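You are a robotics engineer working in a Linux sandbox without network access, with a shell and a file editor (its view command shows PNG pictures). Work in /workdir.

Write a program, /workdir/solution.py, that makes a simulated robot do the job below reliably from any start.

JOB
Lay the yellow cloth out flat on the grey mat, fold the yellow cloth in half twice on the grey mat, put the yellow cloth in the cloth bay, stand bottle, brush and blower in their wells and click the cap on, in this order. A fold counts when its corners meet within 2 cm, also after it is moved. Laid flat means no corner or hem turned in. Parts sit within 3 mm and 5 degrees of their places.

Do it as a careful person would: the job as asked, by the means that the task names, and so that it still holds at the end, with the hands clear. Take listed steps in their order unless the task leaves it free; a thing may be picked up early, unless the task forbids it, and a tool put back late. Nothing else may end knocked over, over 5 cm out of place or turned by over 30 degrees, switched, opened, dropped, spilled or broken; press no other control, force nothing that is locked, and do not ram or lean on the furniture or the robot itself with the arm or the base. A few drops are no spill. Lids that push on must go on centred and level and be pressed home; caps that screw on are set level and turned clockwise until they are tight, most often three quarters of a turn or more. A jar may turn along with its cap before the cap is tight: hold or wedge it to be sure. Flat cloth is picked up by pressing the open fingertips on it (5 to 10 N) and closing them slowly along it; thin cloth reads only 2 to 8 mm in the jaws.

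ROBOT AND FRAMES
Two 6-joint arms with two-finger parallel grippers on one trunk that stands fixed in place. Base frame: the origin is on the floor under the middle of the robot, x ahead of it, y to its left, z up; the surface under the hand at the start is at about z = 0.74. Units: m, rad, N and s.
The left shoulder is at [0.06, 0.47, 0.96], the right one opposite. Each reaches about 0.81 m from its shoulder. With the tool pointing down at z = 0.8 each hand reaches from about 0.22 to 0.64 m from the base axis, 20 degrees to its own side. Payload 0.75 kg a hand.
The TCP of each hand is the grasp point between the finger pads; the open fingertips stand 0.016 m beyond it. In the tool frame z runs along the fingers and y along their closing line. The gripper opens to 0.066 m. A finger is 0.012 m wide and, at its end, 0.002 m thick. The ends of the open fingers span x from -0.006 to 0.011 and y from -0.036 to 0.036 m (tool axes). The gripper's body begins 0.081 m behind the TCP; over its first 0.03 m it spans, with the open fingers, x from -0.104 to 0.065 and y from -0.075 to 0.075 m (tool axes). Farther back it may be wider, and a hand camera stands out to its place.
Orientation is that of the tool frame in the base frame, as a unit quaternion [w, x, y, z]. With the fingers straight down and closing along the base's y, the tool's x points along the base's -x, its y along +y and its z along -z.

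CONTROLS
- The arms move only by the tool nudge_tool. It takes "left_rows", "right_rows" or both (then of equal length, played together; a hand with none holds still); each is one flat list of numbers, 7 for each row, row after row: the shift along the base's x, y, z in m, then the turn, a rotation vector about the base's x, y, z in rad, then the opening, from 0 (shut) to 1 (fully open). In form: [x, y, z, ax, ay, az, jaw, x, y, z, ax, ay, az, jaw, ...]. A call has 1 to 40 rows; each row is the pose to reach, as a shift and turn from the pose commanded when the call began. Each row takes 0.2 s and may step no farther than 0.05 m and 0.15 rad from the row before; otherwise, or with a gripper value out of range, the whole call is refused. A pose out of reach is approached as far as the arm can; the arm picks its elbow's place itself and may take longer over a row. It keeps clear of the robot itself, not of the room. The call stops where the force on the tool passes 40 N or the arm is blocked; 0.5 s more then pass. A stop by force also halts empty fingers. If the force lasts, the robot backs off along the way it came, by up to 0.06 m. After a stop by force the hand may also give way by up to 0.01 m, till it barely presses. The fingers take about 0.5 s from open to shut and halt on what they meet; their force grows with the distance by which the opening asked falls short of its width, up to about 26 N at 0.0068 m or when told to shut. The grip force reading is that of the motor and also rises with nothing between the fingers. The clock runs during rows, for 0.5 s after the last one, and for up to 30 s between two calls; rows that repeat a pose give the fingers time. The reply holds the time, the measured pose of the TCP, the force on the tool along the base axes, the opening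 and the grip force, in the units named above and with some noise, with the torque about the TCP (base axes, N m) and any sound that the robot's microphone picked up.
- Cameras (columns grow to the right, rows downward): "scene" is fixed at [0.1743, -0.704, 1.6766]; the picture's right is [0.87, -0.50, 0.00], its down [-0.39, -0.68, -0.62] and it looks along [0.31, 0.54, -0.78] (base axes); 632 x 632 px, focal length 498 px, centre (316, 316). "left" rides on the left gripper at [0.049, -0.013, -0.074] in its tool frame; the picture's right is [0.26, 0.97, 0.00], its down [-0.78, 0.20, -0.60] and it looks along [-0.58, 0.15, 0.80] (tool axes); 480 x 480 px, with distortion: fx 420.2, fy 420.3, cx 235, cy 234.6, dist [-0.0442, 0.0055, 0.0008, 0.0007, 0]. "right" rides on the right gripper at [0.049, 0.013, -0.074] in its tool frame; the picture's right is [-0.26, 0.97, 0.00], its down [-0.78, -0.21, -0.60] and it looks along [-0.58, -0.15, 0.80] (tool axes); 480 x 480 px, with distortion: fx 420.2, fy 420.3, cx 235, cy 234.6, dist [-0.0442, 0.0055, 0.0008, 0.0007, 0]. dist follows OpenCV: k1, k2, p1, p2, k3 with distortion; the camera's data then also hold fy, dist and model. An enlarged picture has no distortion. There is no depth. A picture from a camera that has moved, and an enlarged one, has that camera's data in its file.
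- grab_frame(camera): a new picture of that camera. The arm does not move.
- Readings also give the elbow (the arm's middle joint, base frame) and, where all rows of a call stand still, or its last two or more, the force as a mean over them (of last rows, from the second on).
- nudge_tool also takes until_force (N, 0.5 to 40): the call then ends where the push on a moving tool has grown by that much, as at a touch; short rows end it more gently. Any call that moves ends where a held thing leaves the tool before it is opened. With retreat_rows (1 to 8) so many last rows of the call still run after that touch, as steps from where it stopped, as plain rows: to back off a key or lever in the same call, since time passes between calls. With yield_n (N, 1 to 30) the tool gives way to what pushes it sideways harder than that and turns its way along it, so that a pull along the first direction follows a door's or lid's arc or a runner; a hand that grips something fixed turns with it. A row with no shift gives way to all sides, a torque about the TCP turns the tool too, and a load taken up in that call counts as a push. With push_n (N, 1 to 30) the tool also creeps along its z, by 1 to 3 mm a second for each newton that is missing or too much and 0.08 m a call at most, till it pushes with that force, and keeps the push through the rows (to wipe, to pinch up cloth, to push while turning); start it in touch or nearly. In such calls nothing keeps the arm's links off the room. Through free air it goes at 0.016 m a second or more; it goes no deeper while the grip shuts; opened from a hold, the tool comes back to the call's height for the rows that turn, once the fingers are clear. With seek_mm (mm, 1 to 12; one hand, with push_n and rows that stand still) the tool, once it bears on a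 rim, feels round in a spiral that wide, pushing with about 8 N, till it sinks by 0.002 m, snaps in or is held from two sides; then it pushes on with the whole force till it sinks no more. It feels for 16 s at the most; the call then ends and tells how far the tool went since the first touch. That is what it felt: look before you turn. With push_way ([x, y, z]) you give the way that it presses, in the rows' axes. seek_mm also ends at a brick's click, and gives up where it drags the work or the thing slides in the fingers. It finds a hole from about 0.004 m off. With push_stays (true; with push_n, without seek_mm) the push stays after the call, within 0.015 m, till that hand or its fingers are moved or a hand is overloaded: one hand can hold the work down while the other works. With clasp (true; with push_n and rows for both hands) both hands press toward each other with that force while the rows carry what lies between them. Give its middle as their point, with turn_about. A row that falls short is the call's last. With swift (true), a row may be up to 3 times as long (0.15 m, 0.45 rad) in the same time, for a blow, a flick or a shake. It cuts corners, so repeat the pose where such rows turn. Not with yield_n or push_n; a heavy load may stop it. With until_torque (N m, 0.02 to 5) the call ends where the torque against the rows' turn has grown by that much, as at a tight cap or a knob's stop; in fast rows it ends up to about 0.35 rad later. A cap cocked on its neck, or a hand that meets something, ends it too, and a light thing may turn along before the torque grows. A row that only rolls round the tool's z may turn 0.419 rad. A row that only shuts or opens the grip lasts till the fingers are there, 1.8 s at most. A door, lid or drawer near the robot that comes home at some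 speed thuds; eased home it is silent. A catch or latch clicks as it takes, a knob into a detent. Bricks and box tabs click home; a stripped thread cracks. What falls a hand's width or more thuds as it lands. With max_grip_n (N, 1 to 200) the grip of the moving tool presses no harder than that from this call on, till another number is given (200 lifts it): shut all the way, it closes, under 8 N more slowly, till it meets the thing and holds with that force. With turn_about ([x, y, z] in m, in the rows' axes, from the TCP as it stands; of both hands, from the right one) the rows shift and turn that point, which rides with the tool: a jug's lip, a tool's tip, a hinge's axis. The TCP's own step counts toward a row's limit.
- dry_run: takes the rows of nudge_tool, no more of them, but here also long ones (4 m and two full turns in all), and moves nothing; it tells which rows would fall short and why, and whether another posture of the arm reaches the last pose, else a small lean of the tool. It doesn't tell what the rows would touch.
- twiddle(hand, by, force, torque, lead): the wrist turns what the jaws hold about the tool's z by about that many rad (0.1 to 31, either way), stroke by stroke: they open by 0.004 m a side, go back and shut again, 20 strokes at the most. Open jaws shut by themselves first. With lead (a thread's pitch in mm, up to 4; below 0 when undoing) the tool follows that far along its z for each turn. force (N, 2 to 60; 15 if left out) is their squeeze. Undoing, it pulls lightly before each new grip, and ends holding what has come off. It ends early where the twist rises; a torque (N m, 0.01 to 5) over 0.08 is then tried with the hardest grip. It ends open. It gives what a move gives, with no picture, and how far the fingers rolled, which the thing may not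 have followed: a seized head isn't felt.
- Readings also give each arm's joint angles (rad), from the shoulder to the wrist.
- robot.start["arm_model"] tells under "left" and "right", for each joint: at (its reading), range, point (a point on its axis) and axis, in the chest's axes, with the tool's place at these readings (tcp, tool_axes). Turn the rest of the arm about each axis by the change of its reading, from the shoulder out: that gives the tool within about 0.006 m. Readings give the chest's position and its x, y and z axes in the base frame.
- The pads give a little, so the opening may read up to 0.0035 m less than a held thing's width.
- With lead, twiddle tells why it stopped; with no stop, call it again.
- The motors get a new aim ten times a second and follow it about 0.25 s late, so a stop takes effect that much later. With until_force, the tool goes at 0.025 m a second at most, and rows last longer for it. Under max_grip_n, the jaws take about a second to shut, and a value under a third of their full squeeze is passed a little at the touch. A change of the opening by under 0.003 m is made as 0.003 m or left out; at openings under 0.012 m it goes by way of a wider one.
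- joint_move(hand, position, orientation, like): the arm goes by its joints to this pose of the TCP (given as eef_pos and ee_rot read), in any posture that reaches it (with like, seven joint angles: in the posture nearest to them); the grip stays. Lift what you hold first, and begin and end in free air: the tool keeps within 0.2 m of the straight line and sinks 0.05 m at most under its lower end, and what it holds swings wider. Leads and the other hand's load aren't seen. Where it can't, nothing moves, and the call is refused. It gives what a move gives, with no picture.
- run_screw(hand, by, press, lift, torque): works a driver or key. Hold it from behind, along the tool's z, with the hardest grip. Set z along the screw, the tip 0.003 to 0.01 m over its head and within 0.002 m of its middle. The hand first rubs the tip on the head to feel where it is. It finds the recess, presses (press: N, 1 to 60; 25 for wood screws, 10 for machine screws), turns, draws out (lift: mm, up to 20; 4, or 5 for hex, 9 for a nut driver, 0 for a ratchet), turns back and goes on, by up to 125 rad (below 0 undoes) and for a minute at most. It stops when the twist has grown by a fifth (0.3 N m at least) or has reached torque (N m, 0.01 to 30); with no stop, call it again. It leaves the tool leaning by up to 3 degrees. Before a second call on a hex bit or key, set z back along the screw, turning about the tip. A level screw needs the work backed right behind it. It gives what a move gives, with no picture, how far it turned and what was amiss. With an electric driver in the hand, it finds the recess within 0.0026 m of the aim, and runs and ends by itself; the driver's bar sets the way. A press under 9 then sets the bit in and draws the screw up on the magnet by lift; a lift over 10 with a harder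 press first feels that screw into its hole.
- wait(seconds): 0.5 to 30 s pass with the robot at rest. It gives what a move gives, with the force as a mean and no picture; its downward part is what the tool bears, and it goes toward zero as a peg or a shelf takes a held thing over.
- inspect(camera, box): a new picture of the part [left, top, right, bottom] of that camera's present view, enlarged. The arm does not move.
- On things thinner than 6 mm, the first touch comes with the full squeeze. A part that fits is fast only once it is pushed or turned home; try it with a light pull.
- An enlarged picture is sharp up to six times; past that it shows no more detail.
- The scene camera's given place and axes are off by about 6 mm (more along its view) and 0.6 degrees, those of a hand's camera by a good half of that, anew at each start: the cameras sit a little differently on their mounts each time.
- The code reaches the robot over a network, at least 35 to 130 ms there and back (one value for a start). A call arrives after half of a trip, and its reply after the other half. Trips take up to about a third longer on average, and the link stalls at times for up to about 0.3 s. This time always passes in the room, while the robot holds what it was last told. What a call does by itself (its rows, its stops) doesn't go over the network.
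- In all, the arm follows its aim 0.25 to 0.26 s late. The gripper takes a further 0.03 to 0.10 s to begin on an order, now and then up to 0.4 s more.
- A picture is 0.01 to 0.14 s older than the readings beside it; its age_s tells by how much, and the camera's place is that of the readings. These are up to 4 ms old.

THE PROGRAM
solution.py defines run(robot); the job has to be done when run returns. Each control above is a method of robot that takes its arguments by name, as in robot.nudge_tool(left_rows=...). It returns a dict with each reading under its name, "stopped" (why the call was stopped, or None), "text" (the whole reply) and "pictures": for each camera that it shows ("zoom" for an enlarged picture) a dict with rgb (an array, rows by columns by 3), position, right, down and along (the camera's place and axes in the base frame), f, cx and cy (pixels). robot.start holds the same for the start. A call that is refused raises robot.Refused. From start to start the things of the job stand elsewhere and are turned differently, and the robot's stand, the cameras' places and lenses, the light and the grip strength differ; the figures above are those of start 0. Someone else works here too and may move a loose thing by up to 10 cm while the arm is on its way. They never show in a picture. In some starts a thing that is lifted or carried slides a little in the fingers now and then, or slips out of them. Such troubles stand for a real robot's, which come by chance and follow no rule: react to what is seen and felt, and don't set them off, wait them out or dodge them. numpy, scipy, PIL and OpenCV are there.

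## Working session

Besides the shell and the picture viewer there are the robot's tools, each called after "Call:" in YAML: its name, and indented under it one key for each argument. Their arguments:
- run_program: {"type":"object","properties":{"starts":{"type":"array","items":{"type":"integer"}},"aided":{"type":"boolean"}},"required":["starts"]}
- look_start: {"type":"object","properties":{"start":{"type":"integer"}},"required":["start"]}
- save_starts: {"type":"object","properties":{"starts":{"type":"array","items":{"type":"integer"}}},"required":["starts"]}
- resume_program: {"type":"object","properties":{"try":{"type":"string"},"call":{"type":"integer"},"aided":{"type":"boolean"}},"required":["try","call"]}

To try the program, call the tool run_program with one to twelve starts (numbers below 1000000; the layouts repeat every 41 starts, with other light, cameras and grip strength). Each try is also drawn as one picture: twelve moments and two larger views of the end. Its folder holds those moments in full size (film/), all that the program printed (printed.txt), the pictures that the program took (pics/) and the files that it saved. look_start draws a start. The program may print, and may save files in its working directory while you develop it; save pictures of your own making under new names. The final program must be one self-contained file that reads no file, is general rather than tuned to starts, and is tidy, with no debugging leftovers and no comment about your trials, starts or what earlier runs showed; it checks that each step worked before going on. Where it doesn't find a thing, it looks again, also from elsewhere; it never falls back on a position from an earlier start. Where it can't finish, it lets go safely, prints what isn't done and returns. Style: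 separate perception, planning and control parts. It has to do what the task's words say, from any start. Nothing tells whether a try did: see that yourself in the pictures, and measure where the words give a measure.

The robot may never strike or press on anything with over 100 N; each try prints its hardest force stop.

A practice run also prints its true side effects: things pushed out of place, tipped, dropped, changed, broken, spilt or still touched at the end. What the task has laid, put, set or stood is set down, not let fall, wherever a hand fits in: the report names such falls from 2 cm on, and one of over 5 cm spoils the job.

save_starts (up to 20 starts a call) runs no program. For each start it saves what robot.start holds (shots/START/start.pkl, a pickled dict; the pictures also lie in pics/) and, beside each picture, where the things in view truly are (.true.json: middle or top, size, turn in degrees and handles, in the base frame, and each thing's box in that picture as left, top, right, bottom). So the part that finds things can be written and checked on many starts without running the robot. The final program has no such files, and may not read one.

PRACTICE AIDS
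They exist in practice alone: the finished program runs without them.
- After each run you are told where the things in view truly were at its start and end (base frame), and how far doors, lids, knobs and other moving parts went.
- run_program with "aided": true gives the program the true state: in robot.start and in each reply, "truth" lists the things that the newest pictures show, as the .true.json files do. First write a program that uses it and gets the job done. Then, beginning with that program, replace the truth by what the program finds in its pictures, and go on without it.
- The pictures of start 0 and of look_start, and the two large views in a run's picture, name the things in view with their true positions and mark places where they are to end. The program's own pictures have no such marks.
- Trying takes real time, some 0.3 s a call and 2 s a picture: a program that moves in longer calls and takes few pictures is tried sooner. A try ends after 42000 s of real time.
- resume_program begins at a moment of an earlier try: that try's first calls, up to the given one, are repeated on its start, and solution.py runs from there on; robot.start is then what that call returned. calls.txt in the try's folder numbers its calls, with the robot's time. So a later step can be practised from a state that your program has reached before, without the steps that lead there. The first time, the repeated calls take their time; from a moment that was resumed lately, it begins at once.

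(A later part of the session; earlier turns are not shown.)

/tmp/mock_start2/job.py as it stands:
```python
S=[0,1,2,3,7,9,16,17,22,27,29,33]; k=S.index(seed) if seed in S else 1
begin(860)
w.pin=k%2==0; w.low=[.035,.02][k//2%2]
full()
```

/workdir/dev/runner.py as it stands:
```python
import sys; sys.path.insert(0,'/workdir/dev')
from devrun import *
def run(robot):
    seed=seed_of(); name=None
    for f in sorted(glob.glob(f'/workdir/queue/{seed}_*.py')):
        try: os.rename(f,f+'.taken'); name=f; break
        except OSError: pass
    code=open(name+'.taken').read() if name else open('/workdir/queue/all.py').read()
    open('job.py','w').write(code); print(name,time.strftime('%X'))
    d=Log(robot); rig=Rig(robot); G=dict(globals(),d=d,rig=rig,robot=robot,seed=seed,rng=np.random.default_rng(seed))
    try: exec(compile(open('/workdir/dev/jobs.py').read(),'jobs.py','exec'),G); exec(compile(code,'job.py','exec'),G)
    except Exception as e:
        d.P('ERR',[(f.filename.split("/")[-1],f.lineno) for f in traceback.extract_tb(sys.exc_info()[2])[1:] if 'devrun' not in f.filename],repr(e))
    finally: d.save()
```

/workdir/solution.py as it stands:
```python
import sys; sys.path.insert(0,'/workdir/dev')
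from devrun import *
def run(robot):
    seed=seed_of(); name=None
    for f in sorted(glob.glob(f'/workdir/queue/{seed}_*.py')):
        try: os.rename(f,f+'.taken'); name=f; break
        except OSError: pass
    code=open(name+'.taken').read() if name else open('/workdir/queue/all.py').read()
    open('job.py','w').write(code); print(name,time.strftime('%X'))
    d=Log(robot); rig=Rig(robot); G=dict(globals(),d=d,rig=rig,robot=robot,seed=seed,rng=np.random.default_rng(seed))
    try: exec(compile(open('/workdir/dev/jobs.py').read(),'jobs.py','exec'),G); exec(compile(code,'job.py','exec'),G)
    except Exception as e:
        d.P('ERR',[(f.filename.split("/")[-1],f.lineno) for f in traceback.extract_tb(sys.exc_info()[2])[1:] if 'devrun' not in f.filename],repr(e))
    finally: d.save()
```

```bash
cd /workdir; cat src/l_plan_cloth.py
```

```text
# ======================================================================================================
# Planning: holding and laying the cloth
# ======================================================================================================
LEANS = np.array([LEVEL] + [size * heading(k * np.pi / 6) for size in np.arange(0.08, 1.15, 0.08) for k in range(12)])


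class Hold:
    """Where the fingertips are, the bearing that the hand faces, and the level vector that its fingers lean to."""

    def __init__(self, tip, facing, lean=LEVEL):
        self.tip, self.facing, self.lean = np.asarray(tip, float), facing, lean
        turn = rot_exp(np.cross(lean, UP)) @ tool_turn(facing)
        self.pose = Pose(self.tip - turn @ TIP, turn)

    @staticmethod
    def of(hand, pose):
        level = at_height(pose.r[:, 2], 0)
        lean = unit(level) * np.arctan2(norm(level), -pose.r[2, 2])
        home = bearing(pose.p - SHOULDER[hand])
        facing = bearing(-rot_exp(np.cross(UP, lean)) @ pose.r[:, 0])
        return Hold(pose(TIP), home + wrap(facing - home), lean)

    def at(self, tip, lean=None):
        return Hold(tip, self.facing, self.lean if lean is None else lean)

    def towards(self, other, t):
        return Hold(*(a + t * (b - a) for a, b in zip((self.tip, self.facing, self.lean), (other.tip, other.facing, other.lean))))


def plan_pinch(room, hand, point, facing, slop=0.0, turn=0.0, joints=None, both_ways=True):
    """A hold with both fingertips level at the point, and its cost; None if there is none.

    The hand faces `facing` or its opposite within `slop`, and must be able to turn by `turn` afterwards."""
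    home, options = bearing(point - SHOULDER[hand]), []
    for flip in (0, np.pi) if both_ways else (0,):
        for off in 0.15 * np.arange(-int(slop / 0.15), int(slop / 0.15) + 1):
            roll = wrap(facing + flip + off - home)
            twist = 0.12 * (abs(roll) + abs(roll + turn)) + 2 * max(0, abs(roll) - 2.2, abs(roll + turn) - 2.2)
            options += [(2 * abs(off) + abs(tilt) + twist, home + roll, tilt) for tilt in np.arange(-0.6, 0.85, 0.1)]
    for cost, facing, tilt in sorted(options):
        hold = Hold(point, facing, tilt * heading(facing))
        if all(room.admits(hand, pose, 0.045, 0.008, joints) is not None for pose in (hold.pose, hover_over(hold))):
            return hold, cost
    return None


def hover_over(hold):
    return hold.pose.shifted(-0.05 * hold.pose.r[:, 2])


def plan_tip_pinch(room, hand, tip, turn=0.0, joints=None):
    """Pinch a tip from its two sides: a ridge that runs out to a corner does not curl it."""
    return plan_pinch(room, hand, tip.point - tip.depth * tip.out, bearing(tip.out), 0.95, turn, joints)


def plan_fold_pinches(room, points, turn, flips=(0, np.pi)):
    """Holds at two points that close across the line between them, leaned apart as far as the arms need."""
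    inward = {hand: SIDE[hand] * unit(points["left"] - points["right"]) for hand in HANDS}
    options = {hand: [] for hand in HANDS}
    for hand, point in points.items():
        home = bearing(point - SHOULDER[hand])
        for roll in (wrap(bearing(inward[hand]) + flip - home) for flip in flips):
            twist = 0.12 * (abs(roll) + abs(roll + turn)) + 2 * max(0, abs(roll) - 2.4, abs(roll + turn) - 2.2)
            for lean in np.arange(-0.2, 0.95, 0.1):
                hold = Hold(point, home + roll, lean * inward[hand])
                ends = [room.admits(hand, pose, 0.04, 0.008) for pose in (hold.pose, hover_over(hold))]
                if all(q is not None for q in ends):
                    options[hand].append((twist + (2 if hand == "left" else 1) * (abs(lean) + lean ** 2), hold, ends[0]))
    for left, right in sorted(product(*options.values()), key=lambda pair: pair[0][0] + pair[1][0]):
        if room.arms_apart({"left": left[2], "right": right[2]}) >= ARM_GAP + 0.015:
            return {"left": left[1], "right": right[1]}
    raise Failed("the cloth is out of reach")


def clear_hold(room, hand, hold, last=LEVEL, joints=None):
    """The hold, leaned no more than reach and clearance need; with the added lean and the joint readings."""
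    for extra in LEANS[np.argsort(norm(LEANS) + 0.5 * norm(LEANS - last))]:
        leaned = hold.at(hold.tip, hold.lean + extra)
        q = room.admits(hand, leaned.pose, 0.022, 0.008, joints)
        if q is not None:
            return leaned, extra, q
    raise Failed(f"the {hand} hand cannot hold the cloth there")


def blend(first, last, t):
    """Holds on the way between two stages; two hands swing round their middle."""
    holds = {hand: first[hand].towards(hold, t) for hand, hold in last.items()}
    if len(holds) == 1:
        return holds
    a, b, now = (at_height(stage["left"].tip - stage["right"].tip, 0) for stage in (first, last, holds))
    line = heading(bearing(a) + t * wrap(bearing(b) - bearing(a))) * ((1 - t) * norm(a) + t * norm(b))
    return {hand: hold.at(hold.tip - SIDE[hand] * (line - now) / 2) for hand, hold in holds.items()}


def plan_carry(room, joints, stages):
    """Poses that take the hands from their joint readings through stages of holds."""
    last = {hand: Hold.of(hand, room.calibration.arm[hand].tool(joints[hand])) for hand in stages[0]}
    poses, extras = {hand: [] for hand in last}, {hand: LEVEL for hand in last}
    for stage in stages:
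        steps = 1 + int(max(max(norm(hold.tip - last[hand].tip) / 0.04, abs(hold.facing - last[hand].facing) / 0.25)
                            for hand, hold in stage.items()))
        for t in np.arange(1, steps + 1) / steps:
            holds = blend(last, stage, t)
            middle = np.mean([hold.tip for hold in holds.values()], 0)
            for apart in np.arange(0, 0.9, 0.12):
                found = {hand: clear_hold(room, hand, hold.at(hold.tip, hold.lean + apart * unit(at_height(middle - hold.tip, 0))),
                                          extras[hand], joints if len(holds) == 1 else None) for hand, hold in holds.items()}
                if len(holds) == 1 or room.arms_apart({hand: found[hand][2] for hand in HANDS}) >= ARM_GAP:
                    break
            for hand, (hold, extras[hand], _) in found.items():
                poses[hand].append(hold.pose)
        last = stage
    return poses


def lay_stages(ends, way, length, travel, trail, fullness=1.6):
    """Stages that lay cloth, hanging `length` below the fingertips, along `way` and keep it taut meanwhile.

    Towards the end the fingers lean back at the cloth by `trail`."""
    angles = np.linspace(0, np.pi / 2, 9)
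    curve = [(0.0, 1 + 0.03 / length)] + [(0.06 + 0.94 * np.sin(a) ** (2 / fullness), abs(np.cos(a)) ** (2 / fullness)) for a in angles]
    return [{hand: end.at(end.tip - travel * (1 - along) * way + high * length * UP, end.lean - trail * max(0, 1 - high) * way)
             for hand, end in ends.items()} for along, high in curve]


def can_hold(room, holds):
    try:
        return all(clear_hold(room, hand, hold) for hand, hold in holds.items())
    except Failed:
        return False


def edge_turn(tips):
    """The turn that brings the edge between the hands' tips across the robot."""
    return wrap(np.pi / 2 - bearing(tips["left"].point - tips["right"].point))


def freshness(tip, worn, turned=False):
    """Corners that were just held are pleated, or folded if the cloth was turned over, and better left to hang."""
    return 1.0 if all(norm(tip.point - point) > 0.06 for point in worn) else 0.3 if turned else 0.75 if tip.square else 0.45


def edge_candidates(outline, worn, turned):
    """Pairs of tips, each with how likely they end one edge of the cloth and are good to hold."""
    pairs = []
    for a, b in permutations(outline.tips, 2):
        edge, span = outline.between(a, b), norm(b.point - a.point)
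        if (0.23 if outline.area < 0.45 * CLOTH_SIDE ** 2 else 0.17) < span < 0.345 and len(edge) * outline.CELL < 1.5 * span:
            bulge = np.abs((edge - a.point) @ np.cross(unit(b.point - a.point), UP)).max()
            ends = np.prod([tip.score * (1 + 0.3 * tip.square) * freshness(tip, worn, turned) for tip in (a, b)])
            pairs.append((ends * np.clip((span - 0.05) / 0.24, 0, 1) * np.exp(-(bulge / 0.055) ** 2), a, b))
    return [pair for pair in pairs if pair[0] > 0.07]


def first_corner(room, outline, worn):
    """The hand and the tip to draw a heap out by. Of an untouched heap, the tip that sticks out most at its near side."""
    options = []
    for tip, hand in product(outline.tips, HANDS):
        plan = plan_tip_pinch(room, hand, tip)
        if plan and worn:
            options.append((tip.score * freshness(tip, worn) * np.exp(-0.3 * plan[1]) * (1.3 if hand == "right" else 1), hand, tip))
        elif plan:
            sticks_out = (tip.point - outline.centre) @ heading(2.8)
            options.append((np.sqrt(tip.score) * np.exp(sticks_out / 0.04) * (1.3 if hand == "left" else 1), hand, tip))
    if not options:
        raise Failed("no corner of the cloth is in reach")
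    return max(options, key=lambda option: option[0])[1:]


def second_corner(room, outline, held, joints, hung):
    """The tip for the left hand, while the right holds cloth that trails from it; or None.

    The end of the near hem is preferred. Once the cloth has hung, its farthest point is a corner for certain."""
    held, options = at_height(held, TABLE), []
    farthest = outline.tip_near(outline.points[norm(outline.points - held).argmax()])
    for tip in outline.tips + [farthest] if hung else [outline.tip_towards(heading(2.65))]:
        apart = norm(tip.point - held)
        plan = apart > 0.13 and plan_tip_pinch(room, "left", tip, 0.0, joints)
        if plan:
            worth = np.sqrt(tip.score) * np.exp(-(max(0, apart - 0.27) / 0.06) ** 2) * np.interp((tip.point - held)[0], [0.04, 0.12], [1, 0.35])
            options.append(((max(worth, 0.55) if tip is farthest or not hung else worth) * np.exp(-0.3 * plan[1]), tip))
    return max((option for option in options if option[0] > 0.03), key=lambda option: option[0], default=(0, None))[1]


def apex_candidates(outline, ends):
    """With two opposite corners lying at `ends`: each of them with the point that lies farthest off their line."""
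    offsets = (outline.points - ends[0]) @ np.cross(unit(ends[1] - ends[0]), UP)
    ends = [outline.tip_near(end) for end in ends]
    apexes = [outline.tip_near(outline.points[k]) for k in (offsets.argmin(), offsets.argmax()) if abs(offsets[k]) > 0.06]
    return [(abs(offsets[apex.index]) * (0.5 + apex.score) * (0.5 + end.score), apex, end)
            for apex in apexes for end in ends if 0.15 < norm(apex.point - end.point) < 0.345]


def choose_pair(room, candidates):
    """The best of the pairs of tips that the hands can take, by hand; or None."""
    best = (0.0, None)
    for quality, a, b in sorted(candidates, key=lambda pair: -pair[0]):
        for tips in ({"left": a, "right": b}, {"left": b, "right": a}):
            turn = edge_turn(tips)
            if abs(turn) < 2.0 and quality > best[0]:
                plans = [plan_tip_pinch(room, hand, tip, turn) for hand, tip in tips.items()]
                if None not in plans and room.arms_apart({hand: room.calibration.arm[hand].joints(plan[0].pose)
                                                          for hand, plan in zip(tips, plans)}) > ARM_GAP:
                    value = quality * np.exp(-0.12 * (abs(turn) + plans[0][1] + plans[1][1]))
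                    best = max(best, (value, tips), key=lambda option: option[0])
    return best[1]


def side_candidates(outline, square, worn, turned):
    """The ends of each side of a cloth that lies about square, with how good they are to hold."""
    tips = [outline.tip_near(outline.points[norm(outline.points - corner).argmin()]) for corner in square.corners]
    worth = [np.exp(-norm(tip.point - corner) / 0.035) * freshness(tip, worn, turned) for tip, corner in zip(tips, square.corners)]
    return [(worth[k - 1] * worth[k], tips[k - 1], tips[k]) for k in range(4)]


def plan_stroke(room, hand, start, end, leaning=LEVEL):
    """Holds for the shut fingertips at both ends of a stroke, leaned about as asked; or None."""
    home = bearing(start - SHOULDER[hand])
    facing = home + wrap(bearing(end - start) + np.pi / 2 - home, np.pi)
    for lean in leaning + LEANS[norm(LEANS + leaning) < 0.9]:
        first, last = Hold(start, facing, lean), Hold(end, facing, lean)
        if all(room.admits(hand, pose, 0.0, 0.005) is not None for hold in (last, first) for pose in (hold.pose, hover_over(hold))):
            return first, last
    return None


def plan_pin(room, hand, points, leaning):
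    """A hold for the shut fingertips to keep the cloth down with, at the first of the points in reach; or None."""
    strokes = (plan_stroke(room, hand, point, point + 1e-4 * LEFTWARD, leaning) for point in points)
    return next((stroke[0] for stroke in strokes if stroke), None)


def stroke_start(outline, square, corner):
    """Where a fingertip has a firm hold on the cloth beside a corner."""
    return outline.points[norm(outline.points - square.corners[corner]).argmin()] - 0.028 * square.outward(16 * corner)


def plan_drag(room, outline, square, middle):
    """Strokes beside the two leading corners that draw the cloth ahead or back, until it lies squared up at `middle`."""
    mat, way, strokes = room.calibration.mat, np.sign((middle - square.pose.p)[0]), {}
    for hand, corner in zip(HANDS, (2, 1) if way > 0 else (3, 0)):
        start = stroke_start(outline, square, corner)
        end = middle + mat.r @ ([way * CLOTH_SIDE / 2, -SIDE[hand] * (CLOTH_SIDE / 2 + 0.001), 0] + square.pose.r.T @ (start - square.corners[corner]))
        options = (plan_stroke(room, hand, start - inset * AHEAD, end - inset * AHEAD) for inset in way * np.arange(0, 0.06, 0.006))
        strokes[hand] = next((stroke for stroke in options if stroke), None)
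    if None in strokes.values():
        raise Failed("the cloth's corners are out of reach")
    return strokes


def plan_unskew(room, outline, square, skew):
    """Strokes that draw two opposite corners apart, so far as to take this much skew out of the cloth."""
    length, strokes = CLOTH_SIDE * abs(skew) / np.sqrt(8), {}
    for hand, corner in zip(HANDS, (3, 1) if skew > 0 else (2, 0)):
        start, out = stroke_start(outline, square, corner), square.outward(16 * corner)
        options = (plan_stroke(room, hand, start - inset * AHEAD, start + length * out - inset * AHEAD) for inset in np.arange(0, 0.08, 0.008))
        strokes[hand] = next((stroke for stroke in options if stroke), None)
    if None in strokes.values():
        raise Failed("the cloth's corners are out of reach")
    return strokes


class Clamp:
    """A hand that comes from the side, for a grip on the cloth's two faces.

    The fingers lean by `lean` to the bearing `azimuth`; with `roll` at a quarter turn, one is over the other."""

    def __init__(self, tip, azimuth, lean, roll):
        self.tip, self.azimuth, self.lean, self.roll = tip, azimuth, lean, roll
        self.pose = Hold(tip, azimuth + roll, lean * heading(azimuth)).pose

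    @staticmethod
    def of(hand, pose):
        hold = Hold.of(hand, pose)
        return Clamp(hold.tip, bearing(hold.lean), norm(hold.lean), wrap(hold.facing - bearing(hold.lean)))


class Scoop:
    """The way of a clamp's lower fingertip in under an edge, near the end of a strip that runs along `way`."""

    def __init__(self, edge, inward, way, opening, depth, lean=0.8, slant=0.15):
        self.edge, self.inward, self.way, self.opening, self.depth = edge, inward, way, opening, depth
        self.lean, self.slant, self.along = lean, slant, np.cos(slant) * inward - np.sin(slant) * way

    def pose(self, depth, height):
        """With the lower fingertip so far inside the edge, and so high over the table."""
        upper = np.cos(self.lean) * self.along + np.sin(self.lean) * UP
        tip = at_height(self.edge + depth * self.inward, TABLE + height) + (self.opening / 2 + 0.002) * upper
        return Clamp(tip, bearing(self.along), self.lean, np.sign(np.cross(self.inward, self.way)[2]) * np.pi / 2).pose

    @property
    def hover(self):
        return self.pose(-0.025, 0.035)


def plan_scoop(room, hand, *place):
    """The scoop with the first lean and slant that the arm can make."""
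    for slant, lean in product((0.15, 0.0, 0.3, -0.15, -0.3), (0.8, 0.7)):
        scoop = Scoop(*place, lean, slant)
        if all(room.admits(hand, pose, scoop.opening, 0.0) is not None
               for pose in (scoop.pose(-0.016, 0.003), scoop.pose(scoop.depth, 0.003), scoop.hover)):
            return scoop
    raise Failed("the cloth's edge is out of reach")


def plan_lean_over(room, hand, tip, scoop):
    """The pose of a clamp like that of a scoop, with its fingertips at a point; leaned as far as the arm can."""
    for lean, slant in product((0.8, 0.7, 0.6), (0.0, 0.15, -0.15, 0.3, -0.3)):
        pose = Clamp(tip, bearing(np.cos(slant) * scoop.inward - np.sin(slant) * scoop.way), lean,
                     np.sign(np.cross(scoop.inward, scoop.way)[2]) * np.pi / 2).pose
        if room.admits(hand, pose, 0.004, 0.0) is not None:
            return pose
    raise Failed("the cloth's edge is out of reach")


def flip_poses(first, last, count=16):
    """Poses on a high arc from one clamp to another, rolling over on the way."""
    poses = []
    for t in np.arange(1, count + 1) / count:
        cosine, sine = np.cos(np.pi * t), abs(np.sin(np.pi * t))
        along, high = 0.5 - 0.5 * np.sign(cosine) * abs(cosine) ** 1.54, sine ** 1.54
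        rolled = 0.5 + 0.5 * np.sign(2 * t - 1) * abs(2 * t - 1) ** 1.3
        poses.append(Clamp(first.tip + along * (last.tip - first.tip) + (0.5 * high * norm(last.tip - first.tip) + 0.006 * sine) * UP,
                           first.azimuth + along * wrap(last.azimuth - first.azimuth),
                           first.lean + t * (last.lean - first.lean) + 0.3 * high, first.roll + rolled * (last.roll - first.roll)).pose)
    return poses


def plan_flip(room, hand, q, tip, scoop):
    """Poses that take a clamp from the joint readings q to `tip` and turn it over, as fully as the arm can; or None."""
    arm = room.calibration.arm[hand]
    first = Clamp.of(hand, arm.tool(q))
    options = product(np.arange(-0.1, 0.75, 0.1), (0.75, 0.85, 0.95, 1.05), np.arange(0, 0.75, 0.1))
    for slant, lean, short in sorted(options, key=lambda how: abs(how[0] - scoop.slant) + 0.5 * abs(how[1] - 0.85) + 0.8 * how[2]):
        last = Clamp(tip, bearing(np.cos(slant) * scoop.inward + np.sin(slant) * scoop.way), lean,
                     first.roll + np.sign(first.roll) * (np.pi - short))
        end = arm.joints(last.pose)
        if end is None or abs(end[5]) > 2.85 or arm.joints(last.pose.shifted(0.015 * unit(at_height(tip - SHOULDER[hand], 0)))) is None:
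            continue
        if room.clearance(hand, end, 0.02) > 0.003:
            poses = flip_poses(first, last)
            path = straight_path(arm, q, poses)
            if path is not None and min(room.clearance(hand, step, 0.003) for step in path[::2]) > 0:
                return poses
    return None


def plan_edge_pinch(room, hand, edge, inward, opening):
    """A hold with one fingertip on the table before a thick edge, and the other on top of the cloth."""
    home = bearing(edge - SHOULDER[hand])
    facing = home + wrap(bearing(inward) + np.pi / 2 - home, np.pi)
    for tilt in sorted(np.arange(-0.5, 0.7, 0.1), key=abs):
        hold = Hold(edge + (opening / 2 - 0.008) * inward + 0.003 * UP, facing, (0.02 + 0.006 / opening) * inward + tilt * heading(facing))
        if all(room.admits(hand, pose, opening, 0.005) is not None for pose in (hold.pose.shifted(0.03 * inward), hover_over(hold), hold.pose)):
            return hold
    raise Failed("the cloth's edge is out of reach")


def room_ahead(room, ys, gap):
    """How far ahead cloth may come at these places across the robot, with a gap to the leaflet."""
    normal, foot = room.leaflet.r[:, 0], room.leaflet.p
    return min(foot[0] - (gap + (y - foot[1]) * normal[1]) / normal[0] for y in ys)


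def cloth_place(room, way):
    """The farthest (way 1) or nearest (-1) place for the flat cloth's middle: on the mat, and where both hands reach."""
    mat = room.calibration.mat
    y = mat.p[1] + np.clip(0.3 * (-0.055 - mat.p[1]), -0.022, 0.022)
    reached = SHOULDER["left"][0] + np.sqrt(0.69 ** 2 - (SHOULDER["left"][1] - y - CLOTH_SIDE / 2 + 0.02) ** 2) + 0.03
    far = min(mat.p[0] + 0.03, max(mat.p[0] - 0.022, reached - CLOTH_SIDE / 2),
              room_ahead(room, y + CLOTH_SIDE / 2 * np.array([1, -1]), 0.018) - CLOTH_SIDE / 2)
    return np.array([max(far, mat.p[0] - 0.029) if way > 0 else mat.p[0] - 0.034, y, TABLE])


def lay_places(room, way):
    """Where the middle between the hands may end a lay along `way`, with the length of their way there; the best first."""
    mat = room.calibration.mat
    if way[0] < 0:
        y, x = cloth_place(room, -1)[1], max(mat.p[0] - 0.185, 0.258)
        return [(np.array([x, y, 0]), min(0.34, room_ahead(room, (y - 0.15, y + 0.15), 0.01) - x))]
    y = np.clip(-0.04, mat.p[1] - 0.03, mat.p[1] + 0.045)
    return [(np.array([x, y, 0]), x - 0.262) for x in min(0.605, room_ahead(room, (y - 0.15, y + 0.15), 0.04)) - np.arange(0, 0.08, 0.015)]


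def draw_goal(room, square, way, length):
    """Where to draw the cloth to; for a draw of this length back towards the robot it may leave the mat."""
    goal = cloth_place(room, way)
    if way < 0:
        goal[0] = max(min(goal[0], square.pose.p[0] - length), goal[0] - 0.028, 0.392)
    return goal


def strip_place(room):
    """Where the middle of the first fold is to lie, for the strip to be on the mat and both its ends in reach."""
    mat = room.calibration.mat
    y = min(-0.125, mat.p[1] + 0.048)
    x = min(0.44, room_ahead(room, (y, y + CLOTH_SIDE / 2), 0.035) - CLOTH_SIDE / 2)
    return np.array([max(x, mat.p[0] - 0.04, 0.405), y, TABLE])
```

```bash
cd /workdir; timeout 250 python dev/mock.py 2 /workdir/solution.py 2>&1 | tail -8 | cut -c1-300; cmp solution.py dev/runner.py && echo same; ls runs | tail -3
```

```text
spreading: no second corner is in reach
spreading: no second corner is in reach
spreading: no second corner is in reach
spreading: no second corner is in reach
spreading: no second corner is in reach
[622] TIME UP spread
real 26
sim 622 calls 404
same
052_start33
052_start7
052_start9
```

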